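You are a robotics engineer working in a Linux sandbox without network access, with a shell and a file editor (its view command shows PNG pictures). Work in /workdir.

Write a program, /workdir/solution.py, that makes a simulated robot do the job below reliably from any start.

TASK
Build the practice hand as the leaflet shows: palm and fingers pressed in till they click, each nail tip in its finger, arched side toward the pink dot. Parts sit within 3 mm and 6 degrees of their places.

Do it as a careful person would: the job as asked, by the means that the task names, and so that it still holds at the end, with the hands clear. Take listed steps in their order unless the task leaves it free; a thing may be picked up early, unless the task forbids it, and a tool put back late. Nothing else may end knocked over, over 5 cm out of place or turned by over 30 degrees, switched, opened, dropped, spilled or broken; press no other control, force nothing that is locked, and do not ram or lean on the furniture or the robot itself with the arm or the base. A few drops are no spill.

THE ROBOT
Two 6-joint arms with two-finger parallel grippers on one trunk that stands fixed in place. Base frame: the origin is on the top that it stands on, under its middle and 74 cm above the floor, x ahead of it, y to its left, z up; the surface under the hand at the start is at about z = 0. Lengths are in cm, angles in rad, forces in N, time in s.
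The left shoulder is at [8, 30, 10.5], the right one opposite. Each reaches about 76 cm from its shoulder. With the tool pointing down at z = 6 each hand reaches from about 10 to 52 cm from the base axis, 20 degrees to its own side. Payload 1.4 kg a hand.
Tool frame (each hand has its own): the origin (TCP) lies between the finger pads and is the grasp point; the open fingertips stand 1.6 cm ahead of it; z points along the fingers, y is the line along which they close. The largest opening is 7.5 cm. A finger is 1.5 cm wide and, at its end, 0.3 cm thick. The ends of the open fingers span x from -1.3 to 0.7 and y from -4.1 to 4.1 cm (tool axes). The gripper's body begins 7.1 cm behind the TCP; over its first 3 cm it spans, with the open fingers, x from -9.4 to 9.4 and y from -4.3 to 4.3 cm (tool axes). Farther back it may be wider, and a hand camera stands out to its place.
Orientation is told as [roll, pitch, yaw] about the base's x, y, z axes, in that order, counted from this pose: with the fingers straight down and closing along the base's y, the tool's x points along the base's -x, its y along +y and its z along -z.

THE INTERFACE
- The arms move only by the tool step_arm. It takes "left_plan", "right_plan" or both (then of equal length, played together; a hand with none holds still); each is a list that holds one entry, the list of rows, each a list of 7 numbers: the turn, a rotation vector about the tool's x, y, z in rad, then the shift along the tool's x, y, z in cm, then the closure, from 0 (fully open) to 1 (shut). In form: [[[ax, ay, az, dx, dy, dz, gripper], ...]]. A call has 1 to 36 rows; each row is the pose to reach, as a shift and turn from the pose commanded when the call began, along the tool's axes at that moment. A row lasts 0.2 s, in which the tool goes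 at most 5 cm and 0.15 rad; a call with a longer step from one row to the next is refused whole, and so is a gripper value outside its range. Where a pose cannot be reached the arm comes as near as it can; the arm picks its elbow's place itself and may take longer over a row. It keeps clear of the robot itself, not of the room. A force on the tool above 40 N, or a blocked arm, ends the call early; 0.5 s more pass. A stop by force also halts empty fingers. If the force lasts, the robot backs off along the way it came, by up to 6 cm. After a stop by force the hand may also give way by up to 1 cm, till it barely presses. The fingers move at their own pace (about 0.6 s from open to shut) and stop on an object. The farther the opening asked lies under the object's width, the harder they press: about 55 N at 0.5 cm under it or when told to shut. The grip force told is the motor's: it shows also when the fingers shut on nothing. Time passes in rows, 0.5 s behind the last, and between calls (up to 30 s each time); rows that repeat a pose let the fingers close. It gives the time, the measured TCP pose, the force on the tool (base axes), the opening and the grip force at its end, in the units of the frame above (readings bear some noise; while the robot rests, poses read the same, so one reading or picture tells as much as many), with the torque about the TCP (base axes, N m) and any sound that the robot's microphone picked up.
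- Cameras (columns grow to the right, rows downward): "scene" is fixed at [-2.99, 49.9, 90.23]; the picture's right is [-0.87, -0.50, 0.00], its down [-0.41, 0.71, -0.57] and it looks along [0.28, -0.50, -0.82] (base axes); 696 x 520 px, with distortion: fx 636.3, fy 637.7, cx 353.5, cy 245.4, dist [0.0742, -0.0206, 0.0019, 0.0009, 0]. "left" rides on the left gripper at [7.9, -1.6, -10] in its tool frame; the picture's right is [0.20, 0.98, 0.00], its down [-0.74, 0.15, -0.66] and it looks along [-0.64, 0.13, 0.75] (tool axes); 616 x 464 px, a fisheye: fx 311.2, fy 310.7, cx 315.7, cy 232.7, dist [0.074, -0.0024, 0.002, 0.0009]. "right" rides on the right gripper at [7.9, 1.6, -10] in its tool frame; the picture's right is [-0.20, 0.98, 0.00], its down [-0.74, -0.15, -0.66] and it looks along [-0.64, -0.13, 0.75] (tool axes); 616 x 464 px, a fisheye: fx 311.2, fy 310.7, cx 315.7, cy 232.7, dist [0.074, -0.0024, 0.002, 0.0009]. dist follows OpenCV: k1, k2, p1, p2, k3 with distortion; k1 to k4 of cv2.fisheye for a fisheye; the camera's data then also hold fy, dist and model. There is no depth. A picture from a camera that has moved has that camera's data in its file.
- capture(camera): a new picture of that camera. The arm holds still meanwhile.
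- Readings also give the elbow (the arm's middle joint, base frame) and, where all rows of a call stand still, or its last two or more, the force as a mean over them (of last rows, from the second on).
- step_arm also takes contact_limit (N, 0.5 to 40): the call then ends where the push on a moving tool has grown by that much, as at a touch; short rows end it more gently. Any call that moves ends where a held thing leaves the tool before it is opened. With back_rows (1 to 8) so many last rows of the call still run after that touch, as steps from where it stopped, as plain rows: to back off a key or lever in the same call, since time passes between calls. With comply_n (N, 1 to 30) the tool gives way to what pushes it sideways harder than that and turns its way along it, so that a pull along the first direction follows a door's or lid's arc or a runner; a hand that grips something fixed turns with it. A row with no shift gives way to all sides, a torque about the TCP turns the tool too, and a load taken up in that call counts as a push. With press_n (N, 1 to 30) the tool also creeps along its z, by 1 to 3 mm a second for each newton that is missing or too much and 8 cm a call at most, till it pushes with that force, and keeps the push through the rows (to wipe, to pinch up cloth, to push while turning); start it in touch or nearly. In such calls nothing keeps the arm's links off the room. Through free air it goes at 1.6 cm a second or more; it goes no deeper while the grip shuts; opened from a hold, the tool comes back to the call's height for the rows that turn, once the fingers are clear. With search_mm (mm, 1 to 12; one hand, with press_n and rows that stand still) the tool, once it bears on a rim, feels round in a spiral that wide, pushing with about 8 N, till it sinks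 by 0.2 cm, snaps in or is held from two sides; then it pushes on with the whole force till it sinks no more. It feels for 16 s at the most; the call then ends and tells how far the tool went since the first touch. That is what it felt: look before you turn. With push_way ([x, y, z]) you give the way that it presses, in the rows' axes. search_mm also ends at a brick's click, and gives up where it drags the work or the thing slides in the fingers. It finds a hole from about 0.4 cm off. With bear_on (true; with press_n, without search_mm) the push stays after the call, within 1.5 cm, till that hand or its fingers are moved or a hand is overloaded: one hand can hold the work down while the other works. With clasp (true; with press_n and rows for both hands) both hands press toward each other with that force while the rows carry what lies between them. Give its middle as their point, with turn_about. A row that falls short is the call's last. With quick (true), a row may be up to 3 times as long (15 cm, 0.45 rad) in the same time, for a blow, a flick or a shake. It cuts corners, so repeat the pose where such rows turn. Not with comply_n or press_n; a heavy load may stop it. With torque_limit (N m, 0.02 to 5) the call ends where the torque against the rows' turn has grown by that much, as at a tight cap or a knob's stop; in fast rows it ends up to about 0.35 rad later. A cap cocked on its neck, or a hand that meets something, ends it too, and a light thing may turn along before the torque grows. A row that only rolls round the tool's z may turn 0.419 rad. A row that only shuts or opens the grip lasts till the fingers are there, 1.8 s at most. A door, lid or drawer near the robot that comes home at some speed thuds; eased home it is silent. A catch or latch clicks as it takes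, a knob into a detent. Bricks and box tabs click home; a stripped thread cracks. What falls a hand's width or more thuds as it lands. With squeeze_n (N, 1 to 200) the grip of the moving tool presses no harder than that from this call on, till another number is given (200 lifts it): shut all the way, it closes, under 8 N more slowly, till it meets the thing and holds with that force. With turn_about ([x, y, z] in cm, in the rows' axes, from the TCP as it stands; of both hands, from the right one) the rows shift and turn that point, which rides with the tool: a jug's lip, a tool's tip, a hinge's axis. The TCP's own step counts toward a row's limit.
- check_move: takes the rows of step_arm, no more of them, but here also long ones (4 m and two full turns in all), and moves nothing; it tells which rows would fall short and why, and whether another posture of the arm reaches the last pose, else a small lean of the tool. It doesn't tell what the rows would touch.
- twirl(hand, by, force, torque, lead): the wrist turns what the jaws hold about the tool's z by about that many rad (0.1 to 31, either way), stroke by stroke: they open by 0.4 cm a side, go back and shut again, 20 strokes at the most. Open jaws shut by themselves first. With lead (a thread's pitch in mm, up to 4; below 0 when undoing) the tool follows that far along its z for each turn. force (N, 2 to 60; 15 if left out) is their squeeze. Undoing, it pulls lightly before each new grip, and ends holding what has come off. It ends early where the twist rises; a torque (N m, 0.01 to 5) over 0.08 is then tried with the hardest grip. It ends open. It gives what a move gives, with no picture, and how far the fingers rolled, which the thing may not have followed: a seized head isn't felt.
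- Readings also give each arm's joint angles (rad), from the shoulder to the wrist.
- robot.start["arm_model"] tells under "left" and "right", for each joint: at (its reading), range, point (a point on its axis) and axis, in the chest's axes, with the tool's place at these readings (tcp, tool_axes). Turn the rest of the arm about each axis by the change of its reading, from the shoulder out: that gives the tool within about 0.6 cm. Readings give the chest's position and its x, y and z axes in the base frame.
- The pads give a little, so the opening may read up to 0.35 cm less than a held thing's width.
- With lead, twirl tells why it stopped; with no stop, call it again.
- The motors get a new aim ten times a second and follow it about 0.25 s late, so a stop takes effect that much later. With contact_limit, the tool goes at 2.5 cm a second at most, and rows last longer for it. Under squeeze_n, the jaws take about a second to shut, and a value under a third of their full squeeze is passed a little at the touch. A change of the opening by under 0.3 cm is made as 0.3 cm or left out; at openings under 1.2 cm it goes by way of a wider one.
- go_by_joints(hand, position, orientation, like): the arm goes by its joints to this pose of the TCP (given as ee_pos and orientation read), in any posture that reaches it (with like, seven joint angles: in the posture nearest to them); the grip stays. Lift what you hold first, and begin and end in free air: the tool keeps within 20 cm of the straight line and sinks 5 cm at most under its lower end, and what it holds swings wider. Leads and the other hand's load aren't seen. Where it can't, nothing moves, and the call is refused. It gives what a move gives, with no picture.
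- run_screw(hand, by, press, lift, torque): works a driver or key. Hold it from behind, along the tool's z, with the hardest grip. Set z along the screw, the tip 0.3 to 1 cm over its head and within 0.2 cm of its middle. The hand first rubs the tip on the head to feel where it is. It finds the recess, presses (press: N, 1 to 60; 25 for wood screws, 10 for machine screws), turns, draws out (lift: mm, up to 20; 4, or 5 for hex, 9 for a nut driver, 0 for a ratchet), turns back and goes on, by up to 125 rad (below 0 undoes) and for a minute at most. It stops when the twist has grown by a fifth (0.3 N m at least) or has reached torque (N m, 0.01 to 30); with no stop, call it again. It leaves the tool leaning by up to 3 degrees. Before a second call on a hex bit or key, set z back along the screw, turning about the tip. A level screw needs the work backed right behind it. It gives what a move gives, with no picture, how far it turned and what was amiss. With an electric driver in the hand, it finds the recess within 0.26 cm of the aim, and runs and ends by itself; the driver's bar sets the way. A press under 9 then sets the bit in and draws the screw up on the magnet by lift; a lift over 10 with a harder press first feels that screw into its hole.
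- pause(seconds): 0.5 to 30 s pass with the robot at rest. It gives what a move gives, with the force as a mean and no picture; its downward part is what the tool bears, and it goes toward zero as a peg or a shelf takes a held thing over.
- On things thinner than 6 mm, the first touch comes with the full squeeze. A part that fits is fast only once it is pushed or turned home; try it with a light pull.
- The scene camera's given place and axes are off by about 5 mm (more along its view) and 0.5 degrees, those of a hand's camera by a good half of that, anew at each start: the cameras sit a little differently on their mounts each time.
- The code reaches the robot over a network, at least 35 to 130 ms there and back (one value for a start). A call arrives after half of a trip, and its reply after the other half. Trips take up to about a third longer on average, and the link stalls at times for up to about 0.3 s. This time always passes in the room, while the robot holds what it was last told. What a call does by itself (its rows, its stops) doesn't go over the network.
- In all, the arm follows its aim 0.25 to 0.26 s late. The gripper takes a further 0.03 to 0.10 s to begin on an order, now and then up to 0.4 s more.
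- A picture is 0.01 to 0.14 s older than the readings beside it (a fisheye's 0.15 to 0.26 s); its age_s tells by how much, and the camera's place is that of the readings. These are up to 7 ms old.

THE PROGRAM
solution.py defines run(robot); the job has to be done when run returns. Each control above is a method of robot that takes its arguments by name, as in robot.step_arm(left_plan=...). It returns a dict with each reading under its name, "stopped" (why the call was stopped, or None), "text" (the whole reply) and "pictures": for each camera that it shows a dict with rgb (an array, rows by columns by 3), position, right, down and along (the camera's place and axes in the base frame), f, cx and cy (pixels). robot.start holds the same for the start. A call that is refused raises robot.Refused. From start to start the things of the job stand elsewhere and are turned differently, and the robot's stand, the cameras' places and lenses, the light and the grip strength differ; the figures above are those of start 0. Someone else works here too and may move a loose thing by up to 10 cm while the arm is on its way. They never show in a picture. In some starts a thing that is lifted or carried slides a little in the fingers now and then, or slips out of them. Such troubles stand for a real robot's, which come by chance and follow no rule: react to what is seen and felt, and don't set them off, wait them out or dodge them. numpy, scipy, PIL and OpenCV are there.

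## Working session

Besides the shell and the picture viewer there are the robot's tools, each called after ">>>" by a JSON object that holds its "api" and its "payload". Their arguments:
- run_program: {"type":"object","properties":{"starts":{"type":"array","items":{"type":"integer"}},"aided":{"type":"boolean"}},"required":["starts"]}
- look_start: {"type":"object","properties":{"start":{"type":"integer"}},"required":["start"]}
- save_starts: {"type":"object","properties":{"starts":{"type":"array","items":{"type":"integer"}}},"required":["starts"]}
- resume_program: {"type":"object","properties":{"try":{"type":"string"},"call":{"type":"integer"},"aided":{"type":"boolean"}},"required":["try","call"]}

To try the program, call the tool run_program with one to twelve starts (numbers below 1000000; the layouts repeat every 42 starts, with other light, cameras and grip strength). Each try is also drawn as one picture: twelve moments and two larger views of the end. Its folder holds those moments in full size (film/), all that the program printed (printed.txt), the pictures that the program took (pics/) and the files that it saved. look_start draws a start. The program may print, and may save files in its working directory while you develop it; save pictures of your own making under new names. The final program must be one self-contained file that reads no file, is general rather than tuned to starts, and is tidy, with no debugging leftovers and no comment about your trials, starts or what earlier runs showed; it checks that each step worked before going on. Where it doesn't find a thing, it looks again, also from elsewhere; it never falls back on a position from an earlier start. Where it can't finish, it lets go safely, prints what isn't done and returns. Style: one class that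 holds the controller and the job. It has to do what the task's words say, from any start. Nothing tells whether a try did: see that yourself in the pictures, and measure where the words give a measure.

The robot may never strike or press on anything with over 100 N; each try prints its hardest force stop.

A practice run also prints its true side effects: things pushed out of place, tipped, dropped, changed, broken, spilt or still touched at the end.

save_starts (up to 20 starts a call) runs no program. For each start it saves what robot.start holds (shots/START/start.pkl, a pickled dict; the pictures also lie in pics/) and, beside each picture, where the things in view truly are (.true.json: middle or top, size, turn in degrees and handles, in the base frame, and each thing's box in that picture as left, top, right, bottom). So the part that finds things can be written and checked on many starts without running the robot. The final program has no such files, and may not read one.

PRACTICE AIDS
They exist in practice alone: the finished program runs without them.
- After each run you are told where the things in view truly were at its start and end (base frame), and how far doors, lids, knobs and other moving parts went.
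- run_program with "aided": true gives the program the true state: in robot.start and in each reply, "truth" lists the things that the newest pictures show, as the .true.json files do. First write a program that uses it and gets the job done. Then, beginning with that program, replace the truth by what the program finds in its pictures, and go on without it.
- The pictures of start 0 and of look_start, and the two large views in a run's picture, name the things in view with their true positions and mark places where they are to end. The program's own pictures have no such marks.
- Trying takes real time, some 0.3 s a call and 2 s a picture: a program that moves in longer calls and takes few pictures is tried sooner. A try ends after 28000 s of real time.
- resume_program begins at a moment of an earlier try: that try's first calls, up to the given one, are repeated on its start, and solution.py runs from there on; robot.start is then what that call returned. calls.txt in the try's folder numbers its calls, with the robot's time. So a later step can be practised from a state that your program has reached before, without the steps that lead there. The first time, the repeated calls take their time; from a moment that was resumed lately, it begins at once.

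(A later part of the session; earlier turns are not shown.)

```bash
cd /workdir/dev; cat p10_geometry.py p20_shapes.py p22_space.py p25_parts.py
```

```text
import re
from types import SimpleNamespace

import cv2
import numpy as np
from scipy.spatial.distance import cdist
from scipy.spatial.transform import Rotation

# ---------------------------------------------------------------- geometry
# Lengths are in cm. Poses are 4 x 4 matrices; most helpers take stacks of them.


def turn(axis, angle):
    """Rotation about the x, y or z axis (0, 1 or 2)."""
    angle = np.asarray(angle, float)
    i, j = (axis + 1) % 3, (axis + 2) % 3
    R = np.zeros(angle.shape + (3, 3))
    R[..., axis, axis] = 1
    R[..., i, i] = R[..., j, j] = np.cos(angle)
    R[..., j, i] = np.sin(angle)
    R[..., i, j] = -np.sin(angle)
    return R


def rx(angle):
    return turn(0, angle)


def ry(angle):
    return turn(1, angle)


def rz(angle):
    return turn(2, angle)


def rexp(vector):
    return Rotation.from_rotvec(vector).as_matrix()


def rlog(R):
    return Rotation.from_matrix(R).as_rotvec()


def pose(R=None, p=(0, 0, 0)):
    R = np.eye(3) if R is None else np.asarray(R)
    p = np.asarray(p, float)
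    T = np.zeros(np.broadcast_shapes(R.shape[:-2], p.shape[:-1]) + (4, 4))
    T[..., :3, :3], T[..., :3, 3], T[..., 3, 3] = R, p, 1
    return T


def shift(x, y, z):
    return pose(None, (x, y, z))


def inv(T):
    R = np.swapaxes(T[..., :3, :3], -1, -2)
    return pose(R, -(R @ T[..., :3, 3:])[..., 0])


def app(T, points):
    """Points (one, or rows of them) carried by a pose or by a stack of poses."""
    points = np.asarray(points, float)
    if points.ndim == 1:
        return T[..., :3, :3] @ points + T[..., :3, 3]
    return points @ np.swapaxes(T[..., :3, :3], -1, -2) + T[..., None, :3, 3]


def twist(T):
    return np.concatenate([T[..., :3, 3], rlog(T[..., :3, :3])], -1)


def nudge(x):
    return pose(rexp(x[..., 3:]), x[..., :3])


def adjoint(T):
    """Carries a small motion (shift, turn) from the frame T into its parent frame."""
    R = T[:3, :3]
    return np.block([[R, np.cross(T[:3, 3], R.T).T], [np.zeros((3, 3)), R]])


def norm(v):
    return np.linalg.norm(v, axis=-1)


def unit(v):
    v = np.asarray(v, float)
    return v / (norm(v)[..., None] + 1e-12)


def wrap(angle):
    return (angle + np.pi) % (2 * np.pi) - np.pi


def grid(*axes):
    """Every combination of the given values, as one flat array for each axis."""
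    return [a.ravel() for a in np.meshgrid(*axes, indexing="ij")]


# ---------------------------------------------------------------- the arms
# Joints here: base yaw, shoulder, elbow, wrist pitch, wrist yaw, wrist roll.

SIDE = {"left": 1, "right": -1}
OTHER = {"left": "right", "right": "left"}
LOW = np.array([-2.5, -1.53, 0.55, -1.53, -1.53, -2.05])
HIGH = np.array([2.5, 2.05, 3.05, 1.53, 1.53, 2.05])
STIFFNESS = np.array([80.0, 80, 80, 10, 10, 10])  # N m / rad
FLANGE = np.array([[0.0, 0, 1], [0, 1, 0], [-1, 0, 0]])
DOWN = np.diag([-1.0, 1, -1])
WRIST_TO_TCP = np.array([4.4, 0, 16.63])
FULL_OPENING = 7.5


def shoulder(hand):
    return np.array([6, 30 * SIDE[hand], 10.5])


def chain(hand, q):
    """The tool's pose, and a point and the axis of each joint."""
    q = np.moveaxis(np.asarray(q, float), -1, 0)
    R1 = rz(q[0])
    base = shoulder(hand) + 0 * R1[..., 0]
    upper = base + 2 * R1[..., 0]
    elbow = upper + 26.4 * (R1 @ ry(q[1]))[..., 2]
    pitch = elbow + R1 @ ry(q[1] + q[2] - np.pi / 2) @ [24.5, 0, 6]
    R4 = R1 @ ry(q[1] + q[2] + q[3] - np.pi / 2)
    wrist = pitch + 7.4 * R4[..., 0]
    R = R4 @ rz(q[4]) @ rx(q[5]) @ FLANGE
    points = np.stack([base, upper, elbow, pitch, wrist, wrist], -2)
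    axes = np.stack([R1[..., 2], R1[..., 1], R1[..., 1], R1[..., 1], R4[..., 2], R[..., 2]], -2)
    return pose(R, wrist + R @ WRIST_TO_TCP), points, axes


def fk(hand, q):
    return chain(hand, q)[0]


def jacobian(hand, q, point):
    """Speed of a point on the tool and the tool's spin, for each joint (6 x 6)."""
    _, points, axes = chain(hand, q)
    return np.vstack([np.cross(axes, point - points).T, axes.T])


def ik(hand, T):
    """Joint angles for a tool pose; out of reach, the elbow lies beyond its range."""
    R = T[..., :3, :3]
    w = np.moveaxis(T[..., :3, 3] - R @ WRIST_TO_TCP - shoulder(hand), -1, 0)
    yaw = np.arctan2(w[1], w[0])
    M = rz(-yaw) @ R @ FLANGE.T
    slope = np.arctan2(-M[..., 2, 0], M[..., 0, 0])
    x, z = np.hypot(w[0], w[1]) - 2 - 7.4 * np.cos(slope), w[2] + 7.4 * np.sin(slope)
    fore = np.hypot(24.5, 6)
    c = (x * x + z * z - 26.4 ** 2 - fore ** 2) / (2 * 26.4 * fore)
    bend = np.arccos(np.clip(c, -1, 1))
    q2 = np.arctan2(x, z) - np.arctan2(fore * np.sin(bend), 26.4 + fore * np.cos(bend))
    q3 = bend + np.arctan2(6, 24.5)
    return np.stack([yaw, q2, q3, wrap(slope + np.pi / 2 - q2 - q3),
                     np.arcsin(np.clip(M[..., 1, 0], -1, 1)), np.arctan2(-M[..., 1, 2], M[..., 1, 1])], -1)


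def margin(q):
    """How far the joints stay from their ends (rad)."""
    return np.minimum(q - LOW, HIGH - q).min(-1)


def weight_torque(hand, q):
    """Rough torque of the arm's own weight on each joint (N m)."""
    T, p, axes = chain(hand, q)
    z = T[..., :3, 2]
    links = [((p[..., 1, :] + p[..., 2, :]) / 2, 1.3), ((p[..., 2, :] + p[..., 3, :]) / 2, 0.9),
             (p[..., 4, :], 0.45), (p[..., 4, :] + 3 * z, 0.35), (p[..., 4, :] + 9 * z, 0.6)]
    torque = 0
    for last, (centre, mass) in enumerate(links, 1):
        moment = np.cross(centre[..., None, :] - p, [0, 0, -0.0981 * mass])
        torque = torque + (moment * axes).sum(-1) * (np.arange(6) <= last)
    return torque


def nominal_mount(hand):
    """A hand camera's pose in its tool frame."""
    s = SIDE[hand]
    axes = [[0.2034 * s, 0.9791, 0], [-0.738, 0.1533 * s, -0.6572], [-0.6435, 0.1337 * s, 0.7537]]
    return pose(rexp(rlog(np.transpose(axes))), [7.9, -1.62 * s, -10])


# ---------------------------------------------------------------- cameras


def project(pic, points):
    """Pixels of points that are given in the camera's frame."""
    d, (x, y, z) = pic["dist"], np.moveaxis(np.asarray(points, float), -1, 0)
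    if pic["model"] == "fisheye":
        r = np.hypot(x, y) + 1e-9
        t = np.arctan2(r, z)
        s = t * t
        k = t * (1 + s * (d[0] + s * (d[1] + s * (d[2] + s * d[3])))) / r
        u, v = x * k, y * k
    else:
        a, b = x / np.maximum(z, 0.1), y / np.maximum(z, 0.1)
        s = np.minimum(a * a + b * b, 2)
        k = 1 + s * (d[0] + s * (d[1] + s * d[4]))
        u = a * k + 2 * d[2] * a * b + d[3] * (s + 2 * a * a)
        v = b * k + 2 * d[3] * a * b + d[2] * (s + 2 * b * b)
    return np.stack([u * pic["f"] + pic["cx"], v * pic["fy"] + pic["cy"]], -1)


def rays(pic, pixels):
    """Unit rays through pixels, in the camera's frame."""
    d, (u, v) = pic["dist"], np.moveaxis(np.asarray(pixels, float), -1, 0)
    a, b = (u - pic["cx"]) / pic["f"], (v - pic["cy"]) / pic["fy"]
    if pic["model"] == "fisheye":
        t = r = np.hypot(a, b) + 1e-12
        for _ in range(8):
            s = t * t
            t = r / (1 + s * (d[0] + s * (d[1] + s * (d[2] + s * d[3]))))
        return np.stack([a / r * np.sin(t), b / r * np.sin(t), np.cos(t)], -1)
    x, y = a, b
    for _ in range(6):
        s = x * x + y * y
        k = 1 + s * (d[0] + s * (d[1] + s * d[4]))
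        x, y = ((a - 2 * d[2] * x * y - d[3] * (s + 2 * x * x)) / k,
                (b - 2 * d[3] * x * y - d[2] * (s + 2 * y * y)) / k)
    return unit(np.stack([x, y, np.ones_like(x)], -1))


def in_picture(pic, pixels, border=4):
    height, width = pic["rgb"].shape[:2]
    inside = (pixels > border).all(-1) & (pixels < [width - 1 - border, height - 1 - border]).all(-1)
    if pic["model"] == "fisheye":
        inside &= norm(pixels - [pic["cx"], pic["cy"]]) < 1.15 * pic["f"] - border
    return inside



# ---------------------------------------------------------------- surfaces
# Tones are log colour ratios (red to green, yellow to blue), with grey at zero.

(GREY, TABLE, SKIN, WOOD, GOLD, PINK, RED, PURPLE, YELLOW, TEAL, BLUE), UNSEEN = range(11), -1
TONES = np.array([[0, 0], [-0.13, 0.01], [0.29, 0.31], [0.22, 0.45], [0.27, 0.85], [0.9, 0.1],
                  [1.1, 0.75], [0.36, -0.44], [0.13, 1.1], [-0.6, -0.28], [-0.31, -0.7]])


def surface(corners, faces, tone, crease=0.7):
    """Triangles with their normals and edges; an edge is sharp where it bends by over `crease`."""
    corners, faces = np.asarray(corners, float), np.asarray(faces)
    a, b, c = np.moveaxis(corners[faces], 1, 0)
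    normals = unit(np.cross(b - a, c - a))
    edges = np.sort(np.stack([faces, np.roll(faces, -1, 1)], -1).reshape(-1, 2), 1)
    keys = edges @ [len(corners), 1]
    first = np.unique(keys, return_index=True)[1]
    last = len(keys) - 1 - np.unique(keys[::-1], return_index=True)[1]
    sharp = (first == last) | ((normals[first // 3] * normals[last // 3]).sum(1) < np.cos(crease))
    return SimpleNamespace(corners=corners, faces=faces, normals=normals, edges=edges[first],
                           sides=np.c_[first, last] // 3, sharp=sharp, tones=np.full(len(first), tone))


def loft(rings, tone, crease=0.7):
    """A closed skin over a row of rings."""
    rings = np.asarray(rings, float)
    m, n = rings.shape[:2]
    k, l = np.arange(n), (np.arange(n) + 1) % n
    i, j = ((np.arange(m - 1)[:, None] * n + x).ravel() for x in (k, l))
    cap, top = np.full(n, m * n), (m - 1) * n
    faces = np.vstack([np.c_[i, j, j + n], np.c_[i, j + n, i + n], np.c_[cap, l, k], np.c_[cap + 1, k + top, l + top]])
    corners = np.vstack([rings.reshape(-1, 3), rings[0].mean(0), rings[-1].mean(0)])
    return surface(corners, faces if np.linalg.det(corners[faces]).sum() > 0 else faces[:, ::-1], tone, crease)


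def patch(ring, tone, up=True):
    """A mark or the mouth of a hole, seen from one side only."""
    k = np.arange(len(ring))
    faces = np.c_[np.full(len(k), len(k)), k, np.roll(k, -1)]
    return surface(np.vstack([ring, np.mean(ring, 0)]), faces if up else faces[:, ::-1], tone)


def oval(a, b, z, x=0.0, y=0.0, count=32, power=2.0):
    t = np.arange(count) * 2 * np.pi / count
    r = (abs(np.cos(t)) ** power + abs(np.sin(t)) ** power) ** (-1 / power)
    return np.c_[x + a * r * np.cos(t), y + b * r * np.sin(t), np.full(count, float(z))]


def rect(a, b, z, x=0.0, y=0.0):
    return np.array([[x + a, y + b, z], [x - a, y + b, z], [x - a, y - b, z], [x + a, y - b, z]], float)


def rounded(a, b, radius, z):
    ring = oval(radius, radius, z, count=12)
    corners = rect(a - radius, b - radius, 0)
    return np.vstack([corner + ring[np.arange(3 * k, 3 * k + 4) % 12] for k, corner in enumerate(corners)])


def join(*meshes):
    corners = np.cumsum([0] + [len(m.corners) for m in meshes])
    faces = np.cumsum([0] + [len(m.faces) for m in meshes])
    starts = {"faces": corners, "edges": corners, "sides": faces}
    return SimpleNamespace(**{
        key: np.concatenate([vars(m)[key] + starts[key][k] if key in starts else vars(m)[key]
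                             for k, m in enumerate(meshes)]) for key in vars(meshes[0])})


def moved(mesh, T):
    return SimpleNamespace(**dict(vars(mesh), corners=app(T, mesh.corners), normals=mesh.normals @ T[:3, :3].T))


def jaw_mesh(side):
    levels = ((1.463, -0.586, -0.015, 0.269), (-1.194, -2.93, 0.103, 0.75), (-5.0, -6.284, 0.273, 2.344),
              (-7.0, -8.3, 0.35, 2.8))
    mesh = loft([[[0.69, side * inner, z], [0.69, side * outer, z], [x, side * (inner + 0.3), z], [x, side * inner, z]]
                 for z, x, inner, outer in levels], GREY, np.pi)
    mesh.tones[mesh.corners[mesh.edges, 2].min(1) < -5.01] = UNSEEN
    return mesh


JAWS = {side: jaw_mesh(side) for side in (-1, 1)}
GRIPPER_BODY = loft([rect(5, 5.5, -6.1, -4), rect(5, 5.5, -12, -4)], UNSEEN)


def gripper_mesh(opening):
    return join(*[moved(JAWS[side], shift(0, side * opening / 2, 0)) for side in JAWS], GRIPPER_BODY)

# ---------------------------------------------------------------- free space
# The robot and what it holds are balls (rows of x, y, z, radius); the room is prisms.


def prism(half, centre=(0, 0, 0), radius=0.0, R=None):
    """A box whose upright edges are rounded."""
    return SimpleNamespace(T=pose(R, centre), half=np.array(half, float), radius=radius)


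def placed(prisms, T):
    return [SimpleNamespace(T=T @ s.T, half=s.half, radius=s.radius) for s in prisms]


def distance(solid, points):
    p = abs((points - solid.T[:3, 3]) @ solid.T[:3, :3]) - solid.half
    x, y, z = p[..., 0] + solid.radius, p[..., 1] + solid.radius, p[..., 2]
    flat = np.hypot(np.maximum(x, 0), np.maximum(y, 0)) + np.minimum(np.maximum(x, y), 0) - solid.radius
    return np.hypot(np.maximum(flat, 0), np.maximum(z, 0)) + np.minimum(np.maximum(flat, z), 0)


def filled(prisms):
    """Balls that roughly fill the given prisms."""
    balls = []
    for s in prisms:
        r = s.half.min()
        axes = [np.linspace(r - h, h - r, 1 + int(np.ceil(1.5 * (h - r) / max(r, 0.4)))) for h in s.half]
        points = app(s.T, np.stack(grid(*axes), -1))
        balls.append(np.c_[points, np.maximum(-distance(s, points), 0.1)])
    return np.vstack(balls)


def carried(T, balls):
    points = app(T, balls[:, :3])
    return np.concatenate([points, np.broadcast_to(balls[:, 3:], points.shape[:-1] + (1,))], -1)


def jaw_balls(opening):
    balls = []
    for z, low, inner, outer, count in ((1.3, -0.7, 0, 0.3, 3), (0.5, -1.45, 0, 0.45, 3),
                                        (-0.4, -2.2, 0.05, 0.6, 4), (-1.4, -3.1, 0.1, 0.85, 4),
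                                        (-2.8, -4.3, 0.2, 1.4, 4), (-4.4, -5.8, 0.25, 2.1, 4),
                                        (-6.4, -8.8, 0.3, 2.8, 4)):
        r = (outer - inner) / 2
        balls += [[x, side * (opening / 2 + inner + r), z, r]
                  for x in np.linspace(low + r, 0.7 - r, count) for side in (-1, 1)]
    return np.array(balls)


def gripper_balls(hand, *openings):
    body = [[x, y, -8.7, 2.4] for x in (-7, -4.3, -1.4) for y in (-3, 0, 3)]
    motor = [[-4.4, 0, -12.5, 3.6], [-4.4, 0, -16.6, 4.0]]
    camera = [[x, -0.2 * x * SIDE[hand], z, r] for x, z, r in ((1, -14, 1.5), (4.5, -12.7, 1.5), (8.2, -10.9, 2))]
    return np.vstack([*map(jaw_balls, openings), body, motor, camera])


def link_balls(hand, q):
    _, p, axes = chain(hand, q)
    upper, elbow, pitch, wrist = (p[..., k, :] for k in (1, 2, 3, 4))
    along, side = unit(pitch - elbow), axes[..., 2, :]
    crook = elbow + 1.4 * along + 5.8 * np.cross(along, side)
    fork = elbow + 4.5 * along + 3.8 * np.cross(along, side)
    centres = ([upper + (elbow - upper) * t for t in (0, 0.2, 0.4, 0.6, 0.8, 1)] + [fork - 3.2 * side, fork + 3.2 * side]
               + [crook + (pitch - crook) * t for t in (0.05, 0.25, 0.45, 0.65, 0.83, 1)]
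               + [wrist + 5.5 * axes[..., 4, :], (pitch + wrist) / 2 + 4 * axes[..., 4, :]])
    radii = [5.3, 4.5, 4, 4, 4.5, 5.4, 4.8, 4.8, 4.5, 4.2, 4.2, 4, 4, 4.6, 4.3, 3.3]
    centres = np.stack(centres, -2)
    return np.concatenate([centres, np.broadcast_to(np.c_[radii], centres.shape[:-1] + (1,))], -1)
< truncated lines 390-393 >
...alls, told exactly where it is under `far`."""
    flat = balls.reshape(-1, 4)
    gaps = np.full(len(flat), far)
    low = flat[:, 2] - flat[:, 3]
    for s in prisms:
        extent = abs(s.T[:3, :3]) @ s.half + far
        k = np.flatnonzero(low < s.T[2, 3] + extent[2])
        k = k[(abs(flat[k, :2] - s.T[:2, 3]) - flat[k, 3:] < extent[:2]).all(1)]
        gaps[k] = np.minimum(gaps[k], distance(s, flat[k, :3]) - flat[k, 3])
    return gaps.reshape(balls.shape[:-1]).min(-1)


def gap_to_balls(balls, others, far=6.0):
    flat = balls.reshape(-1, 4)
    gaps = np.full(len(flat), far)
    for ball in others:
        k = np.flatnonzero(abs(flat[:, 1] - ball[1]) - flat[:, 3] < ball[3] + far)
        gaps[k] = np.minimum(gaps[k], norm(flat[k, :3] - ball[:3]) - flat[k, 3] - ball[3])
    return gaps.reshape(balls.shape[:-1]).min(-1)


def gap_to_table(balls):
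    return (balls[..., 2] - balls[..., 3]).min(-1)


ROBOT_BODY = [prism((5.3, 5.3, 4.5), (0, 0, 4.5), 5.3), prism((2.8, 2.8, 50), (-15, 0, 53), 2.8, ry(-0.31)),
              *[prism((4.2, 10.5, 0.9), (6, y, 0.9)) for y in (-30, 30)],
              *[prism((4.5, 4.5, 4), (6, y, 4), 4) for y in (-30, 30)]]
FIXTURES = [*ROBOT_BODY[:2], *[prism((4.2, 11.2, 3.15), (6, y, 3.15)) for y in (-30, 30)],  # the robot keeps out of these
            prism((100, 10, 100), (40, -63, 50)), prism((10, 100, 100), (88, 0, 50))]
LOW_THINGS, LEAFLET_ZONE = prism((30, 60, 5), (46, 0, 5)), prism((20, 60, 15), (66, 0, 6), 0, ry(0.47))
CORNER_WALLS = [prism((10, 100, 100), rz(yaw) @ [74, 0, 50], 0, rz(yaw)) for yaw in (-np.pi / 4, np.pi / 4)]
BACK_WALL = prism((100, 10, 100), (0, 52, 50))  # as seen from the stand
OPEN_TABLE = np.array([33.0, 0, 0])
NOBODY = np.zeros((0, 4))
JAW_BALLS, BODY_BALLS, LINK_BALLS = len(jaw_balls(0)), len(gripper_balls("left")), len(link_balls("left", LOW))


def between(a, b, step=0.05):
    """Joint angles along the straight way from a to b, without a."""
    count = max(int(np.ceil(abs(b - a).max() / step)), 1)
    return a + (b - a) * np.arange(1, count + 1)[:, None] / count


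def find_route(start, goal, room, likely, rng, wanted=2.3):
    """Corners of a way through joint space; room(q) tells the gap that postures leave."""
    ends = np.array([start, goal])
    at_ends = np.minimum(room(ends), wanted) - 0.25

    def free(a, b):
        q = between(a, b, 0.04)
        need = np.minimum(at_ends + 6 * abs(q[:, None] - ends).max(-1), wanted).min(-1)
        return (room(q[::4]) >= need[::4]).all() and (room(q) >= need).all()

    if free(start, goal):
        return [goal]
    weights = np.array([1, 1, 1, 0.5, 0.5, 0.3])
    trees = [[(start, [])], [(goal, [])]]
    for attempt, spread in enumerate((0.0, 0.2, 0.35, 0.5, 0.7) + (0.15, 0.3, 0.5) * 4):
        seeds = np.array([q for q, _ in min(trees, key=len)]) if attempt > 4 else np.vstack([likely, ends, ends.mean(0)])
        vias = likely if spread == 0 else (
            seeds[rng.integers(len(seeds), size=150)] + rng.normal(0, spread, (150, 6)) * [0.6, 0.6, 0.6, 1, 1, 1])
        vias = np.clip(vias, LOW + 0.05, HIGH - 0.05)
        vias = vias[room(vias) >= wanted]
        for via in (vias if attempt > 4 else vias[np.argsort(norm((vias[:, None] - ends) * weights).sum(1))])[:16]:
            ways = []
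            for tree in trees:
                near = sorted(tree[1:], key=lambda knot: norm((knot[0] - via) * weights))[:2]
                way = next((path + [via] for q, path in tree[:1] + near if free(q, via)), None)
                if way:
                    tree.append((via, way))
                    ways.append(way)
            if len(ways) == 2:
                return ways[0] + ways[1][-2::-1] + [goal]
    return None


# ---------------------------------------------------------------- the parts
# A part's frame is the one it has in the built hand: z up from where it bears on the part below, -y
# toward the pink dot, the thumb at -x.

X, Y, Z = np.eye(3)
JAW_CORNERS = np.array([[0.69, 0, 1.46], [-0.59, 0, 1.46], [-2.93, 0, -1.19]])
DISC_TOP, POST_TOP, PEG, NAIL_BED, SLOT_Y, SLOT_DEPTH = 1.38, 7.5, 1.2, 1.4, -0.315, 0.9
HOVER = 0.5
NAIL_TONES = {"yellow": YELLOW, "teal": TEAL, "red": RED, "blue": BLUE, "purple": PURPLE}


def grips(point, down, closings, tilts, width, play, pad=0.85, reach=None, cost=0.0):
    """Ways to hold a part.

    The jaws come along `down`, tilted about their closing line, and take the point `pad` ahead of the
    TCP. With `reach`, they go just that far beyond the point. They are opened by `play` more than `width`.
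    """
    found, middle = [], np.array([0.05, 0, pad])
    for closing in closings:
        for tilt in np.radians(tilts):
            R = np.c_[np.cross(closing, down), closing, down] @ ry(tilt)
            ahead = ((JAW_CORNERS - middle) @ R.T @ down).max()
            if reach is None or ahead < 1.35:
                at = point - R @ middle + (0 if reach is None else reach - ahead) * down
                found.append(SimpleNamespace(T=pose(R, at), width=width, opening=min(width + play, FULL_OPENING),
                                             point=np.array(point, float), cost=cost))
    return found


def pushes(point):
    """Ways to bring shut jaws just over a point, with a level edge of theirs that runs about along y."""
    edges = [(rx(tilt), (0.05, 0.27 * np.sign(tilt), 1.46)) for tilt in np.radians(range(-50, 51, 10))]
    edges.append((ry(0.848), (-1.2, 0, 0.77)))
    found = []
    for yaw in np.radians(range(0, 360, 15)):
        for R, contact in edges:
            R = rz(yaw) @ DOWN @ R
            found.append(SimpleNamespace(T=pose(R, point + HOVER * Z - R @ contact), width=0.0, opening=0.0,
                                         point=np.array(point, float), cost=3 * np.cos(yaw) ** 2))
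    return found


def kind(mesh, prisms, tone=GREY, holds=(), rests=(np.eye(4),), turns=(np.eye(4),), top=(0, 0, 0)):
    """A shape with the ways to hold it, the ways it can lie on the table and the turns that leave it alike."""
    return SimpleNamespace(mesh=mesh, prisms=prisms, balls=filled(prisms), tone=tone, holds=holds, rests=rests,
                           turns=turns, pushes=holds and pushes(top), slot=None, rolls=False)


def stand_kind():
    disc = loft([oval(r, r, z, count=64) for r, z in ((6.2, 0), (6.2, 1.2), (6.05, 1.35))], GREY, np.pi)
    post = loft([rect(0.8, 0.5, 1.2), rect(0.8, 0.5, POST_TOP - 0.2), rect(0.6, 0.3, POST_TOP)], GREY, np.pi)
    return kind(join(disc, post, patch(oval(0.82, 0.82, 1.37, 0, -4.42), PINK)),
                [prism((6.2, 6.2, 0.68), (0, 0, 0.68), 6.2), prism((0.8, 0.5, 3.1), (0, 0, 4.4))])


def leaflet_kind():
    lean = rx(-0.47)
    return kind(moved(loft([rect(21, 0.1, 0), rect(21, 0.1, 29.7)], GREY), pose(lean)),
                [prism((21, 2, 14), lean @ [0, 1.8, 16], 0, lean), prism((21, 2, 2), (0, 2, 2)),
                 prism((21, 4, 12), (0, 16, 12))])


def rack_kind(a, b, top, hole, places):
    holes = [patch(rect(*hole, top + 0.01, x), WOOD) for x in places]
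    return kind(join(loft([rounded(a, b, 0.4, 0), rounded(a, b, 0.4, top)], WOOD), *holes),
                [prism((a, b, top / 2), (0, 0, top / 2), 0.4)], WOOD)


def ring_kind(a, b, height, tone):
    mesh = join(loft([oval(a, b, 0, count=40), oval(a, b, height, count=40)], tone),
                patch(rect(0.84, 0.54, height + 0.01), tone), patch(rect(0.84, 0.54, -0.01), tone, False))
    over = pose(rx(np.pi), (0, 0, height))
    holds = grips(0.3 * height * Z, -Z, (Y, -Y), range(-45, 46, 15), 2 * b, 2.0, reach=0.08)
    holds += grips(0.3 * height * Z, -Z, (X, -X), range(-45, 46, 15), 2 * a, 2.0, reach=0.08, cost=0.8)
    holds += [SimpleNamespace(**dict(vars(hold), T=over @ hold.T, point=app(over, hold.point))) for hold in holds]
    rests = [np.eye(4)]
    if height > 2:
        rests.append(pose(rx(np.pi / 2), (0, 0, b)))
        for side in (Y, -Y):
            holds += grips(height / 2 * Z + 1.2 * side, -side, (Z, -Z), (-30, 0, 30), height, 2.0, cost=1.0)
    return kind(mesh, [prism((a, b, height / 2), (0, 0, height / 2), b)], tone, holds, rests,
                [turned @ pose(rz(yaw)) for turned in (np.eye(4), over) for yaw in (0, np.pi)], (1.9, 0, height))


def palm_kind():
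    body = ((0, 2.8, 2, 2), (0.8, 2.99, 1.935, 2.13), (1.8, 3.53, 1.845, 2.4), (3, 3.98, 1.78, 2.62),
            (4.2, 4.29, 1.675, 2.95), (5.5, 4.43, 1.58, 3.2), (6.8, 4.52, 1.465, 3.63), (8, 4.385, 1.105, 4))
    stub = ((0.55, -2.33, 0.6, 0.75), (1.3, -3.26, 1.41, 1.36), (2, -4.315, 1.36, 1.5), (2.7, -5.225, 1.385, 1.4),
            (3.4, -5.66, 1.3, 1.29), (4.2, -6, 1.125, 1.115))
    mesh = join(loft([oval(a, b, z, power=power) for z, a, b, power in body], SKIN),
                loft([oval(a, b, z, x, count=20) for z, x, a, b in stub], SKIN, 1.0),
                *[patch(rect(0.477, 0.374, z + 0.01, x), SKIN) for x, z in ((-6, 4.2), (-3.3, 8), (-1.1, 8), (1.1, 8), (3.3, 8))],
                patch(rect(0.826, 0.526, -0.01), SKIN, False))
    prisms = [prism((3.2, 1.9, 1), (0, 0, 1), 1.8), prism((4.2, 1.75, 1.5), (0, 0, 3.5), 1.4),
              prism((4.5, 1.5, 1.5), (0, 0, 6.5), 0.9), prism((1, 1.4, 1.6), (-4.5, 0, 2.2), 0.9, ry(-0.9)),
              prism((1.2, 1.2, 0.6), (-5.9, 0, 3.6), 1.2)]
    holds = grips((0, 0, 6.2), -Z, (Y, -Y), range(-60, 61, 15), 3.0, 2.4, pad=0.3)
    holds += grips((0, 0, 1.0), Z, (Y, -Y), range(-45, 46, 15), 3.9, 2.4, pad=0.3, cost=0.5)
    inward, _, across = ry(0.25).T  # lying flat, it is taken between its top and the underside of the thumb's stub
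    for tilt in range(-90, 91, 10):
        holds += grips((-4.364, 0, 4.79), inward, (across, -across), [tilt], 6.85, 1.0, 0.4, 0.7, 1.2 * np.cos(np.radians(tilt)))
    rests = [pose(rx(side * 1.655), (0, 0, 2.02)) for side in (1, -1)] + [np.eye(4), pose(rx(np.pi), (0, 0, 8))]
    return kind(mesh, prisms, SKIN, holds, rests, top=(0, 0, 8))


def digit_kind(length, lean=0.0):
    """A finger; the thumb's tip stands `lean` to the side of its peg."""
    ledge = length - NAIL_BED

    def bow(z):
        return lean * np.sin(np.pi / 2 * min(z / (0.8 * ledge), 1))

    levels = ((0, 0.8), (0.017, 0.925), (0.22, 0.868), (0.44, 0.888), (0.555, 0.928), (0.68, 0.876), (0.85, 0.895), (1, 0.875))
    rings = [oval(r, r, share * ledge, bow(share * ledge), count=24) for share, r in levels]
    for z, r in ((0.01, 0.875), (0.42, 0.885), (0.77, 0.838), (1.09, 0.672), (1.3, 0.415), (1.4, 0.15)):
        rings.append(np.maximum(oval(r, r, ledge + z, lean, count=24), [-9, -0.115, 0]))
    peg = loft([rect(0.33, 0.24, -PEG), rect(0.45, 0.358, 0.13 - PEG), rect(0.45, 0.358, 0)], GREY, np.pi)
    mesh = join(loft(rings, SKIN, 0.95), peg, patch(rect(0.635, 0.19, ledge + 0.02, lean, SLOT_Y), SKIN))
    prisms = [prism((0.45, 0.36, 0.6), (0, 0, -0.6)), prism((0.9, 0.9, 1), (bow(1), 0, 1), 0.9),
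              prism((0.9, 0.9, ledge / 2 - 1), (lean, 0, ledge / 2 + 1), 0.9),
              prism((0.7, 0.45, 0.6), (lean, 0.35, ledge + 0.6), 0.4)]
    around = rz(np.radians(range(0, 360, 15)))[:, :, 1]
    holds = []
    for pad, cost in ((0.5, 0.0), (1.0, 0.3)):
        holds += grips((lean, 0, ledge - 0.9), -Z, around, range(-90, 91, 15), 1.8, 1.5, pad, cost=cost)
    bent = ry(np.arctan(bow(1.5) - bow(0.5)))
    holds += grips((bow(1), 0, 1), bent @ Z, around @ bent.T, (-90, -75, -60, -45, 45, 60, 75, 90), 1.8, 1.5, 1.0, cost=0.8)
    for closing, width in ((X, 0.9), (Y, 0.72)):
        holds += grips((0, 0, -0.75), Z, (closing, -closing), range(-90, 46, 15), width, 1.8, 1.05, reach=0.45)
    rolls = (0.18, np.pi - 0.18, np.pi / 2) if lean else (np.pi,)
    rests = [pose(rx(np.pi / 2 - (0.062 if lean else 0)) @ rz(roll), (0, 0, 0.92)) for roll in rolls]
    digit = kind(mesh, prisms, SKIN, holds, rests, top=(lean, 0.1, length))
    digit.slot, digit.rolls = shift(lean, SLOT_Y, ledge - SLOT_DEPTH), not lean
    return digit


def nail_kind(tone):
    u = np.linspace(-1, 1, 7)
    rings = [np.vstack([np.c_[half * u, arch * u * u - 0.16, z + 0 * u], np.c_[half * u, arch * u * u - 0.14, z + 0 * u][::-1]])
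             for z, half, arch in ((0, 0.595, 0.3), (1.6, 0.585, 0.3), (2.3, 0.54, 0.3), (2.9, 0.465, 0.28), (3.52, 0.36, 0.23))]
    holds = grips((0, 0, 3.0), -Z, (Y, -Y), range(-90, 61, 5), 0.32, 1.3, reach=0.55)
    holds += grips((0, 0.1, 2.9), -Z, (X, -X), range(-90, 61, 10), 1.0, 0.9, reach=0.55, cost=3.0)
    holds += grips((0, 0, 0.5), Z, (Y, -Y), range(-60, 46, 15), 0.32, 1.3, reach=0.55, cost=1.0)
    for side in (Y, -Y):
        holds += grips((0, 0, 0.8), side, (X, -X), (0,), 1.2, 1.5, reach=0.08, cost=1.0)
    return kind(loft(rings, tone, 1.0), [prism((0.6, 0.16, 1.75), (0, 0, 1.75))], tone, holds,
                [pose(rx(side * np.pi / 2), (0, 0, 0.16)) for side in (1, -1)], top=(0, 0, 3.52))


MEDIUM = digit_kind(7.1)
KINDS = {"stand": stand_kind(), "leaflet": leaflet_kind(),
         "finger rack": rack_kind(10.8, 2.4, 1.8, (0.52, 0.42), np.arange(-2, 3) * 4.2),
         "tip rack": rack_kind(8.8, 2.0, 1.33, (0.66, 0.22), np.arange(-2, 3) * 3.4),
         "cuff": ring_kind(3.18, 2.38, 1.0, GOLD), "wrist piece": ring_kind(2.82, 2.01, 3.0, SKIN), "palm": palm_kind(),
         "index finger": MEDIUM, "middle finger": digit_kind(8.2), "ring finger": MEDIUM,
         "thumb": digit_kind(5.6, -1.1), "short finger": digit_kind(5.6),
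         **{colour + " nail": nail_kind(tone) for colour, tone in NAIL_TONES.items()}}


def seat(base, T, depth, clicks=False, aside=-Y, lean=0.0):
    """Where a part goes on its base, how far it slides in, from which side it is brought there, and how
    far it leans on a wall that guides it."""
    return SimpleNamespace(base=base, T=T, depth=depth, clicks=clicks, aside=aside, lean=lean)


def post_seat(z, clicks=False):
    return seat("stand", shift(0, 0, DISC_TOP + z), POST_TOP - DISC_TOP - z, clicks)


# The leaflet's steps; within a step the order is free.
STEPS = [{"cuff": post_seat(0)}, {"wrist piece": post_seat(1)}, {"palm": post_seat(4, True)},
         {name + " finger": seat("palm", shift(x, 0, 8), PEG, True, X)
          for name, x in (("index", -3.3), ("middle", -1.1), ("ring", 1.1))},
         {"thumb": seat("palm", shift(-6, 0, 4.2), PEG, True),
          "short finger": seat("palm", shift(3.3, 0, 8), PEG, True, X)},
         {colour + " nail": seat(digit, KINDS[digit].slot, SLOT_DEPTH, lean=0.12)
          for colour, digit in (("red", "thumb"), ("purple", "index finger"), ("yellow", "middle finger"),
                                ("teal", "ring finger"), ("blue", "short finger"))}]
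SEATS = {name: place for step in STEPS for name, place in step.items()}
RACKED = {**{name + " finger": ("finger rack", shift(x, 0, 1.8)) for name, x in (("index", -4.2), ("ring", 4.2), ("middle", 8.4))},
          **{colour + " nail": ("tip rack", shift(3.4 * (k - 2), 0, 0.42)) for k, colour in enumerate(NAIL_TONES)}}
SUPPORTS = ("stand", "finger rack", "tip rack")
IN_SEAT = [0.04, 0.04, 0.02, 0.02, 0.02, 0.03]
```

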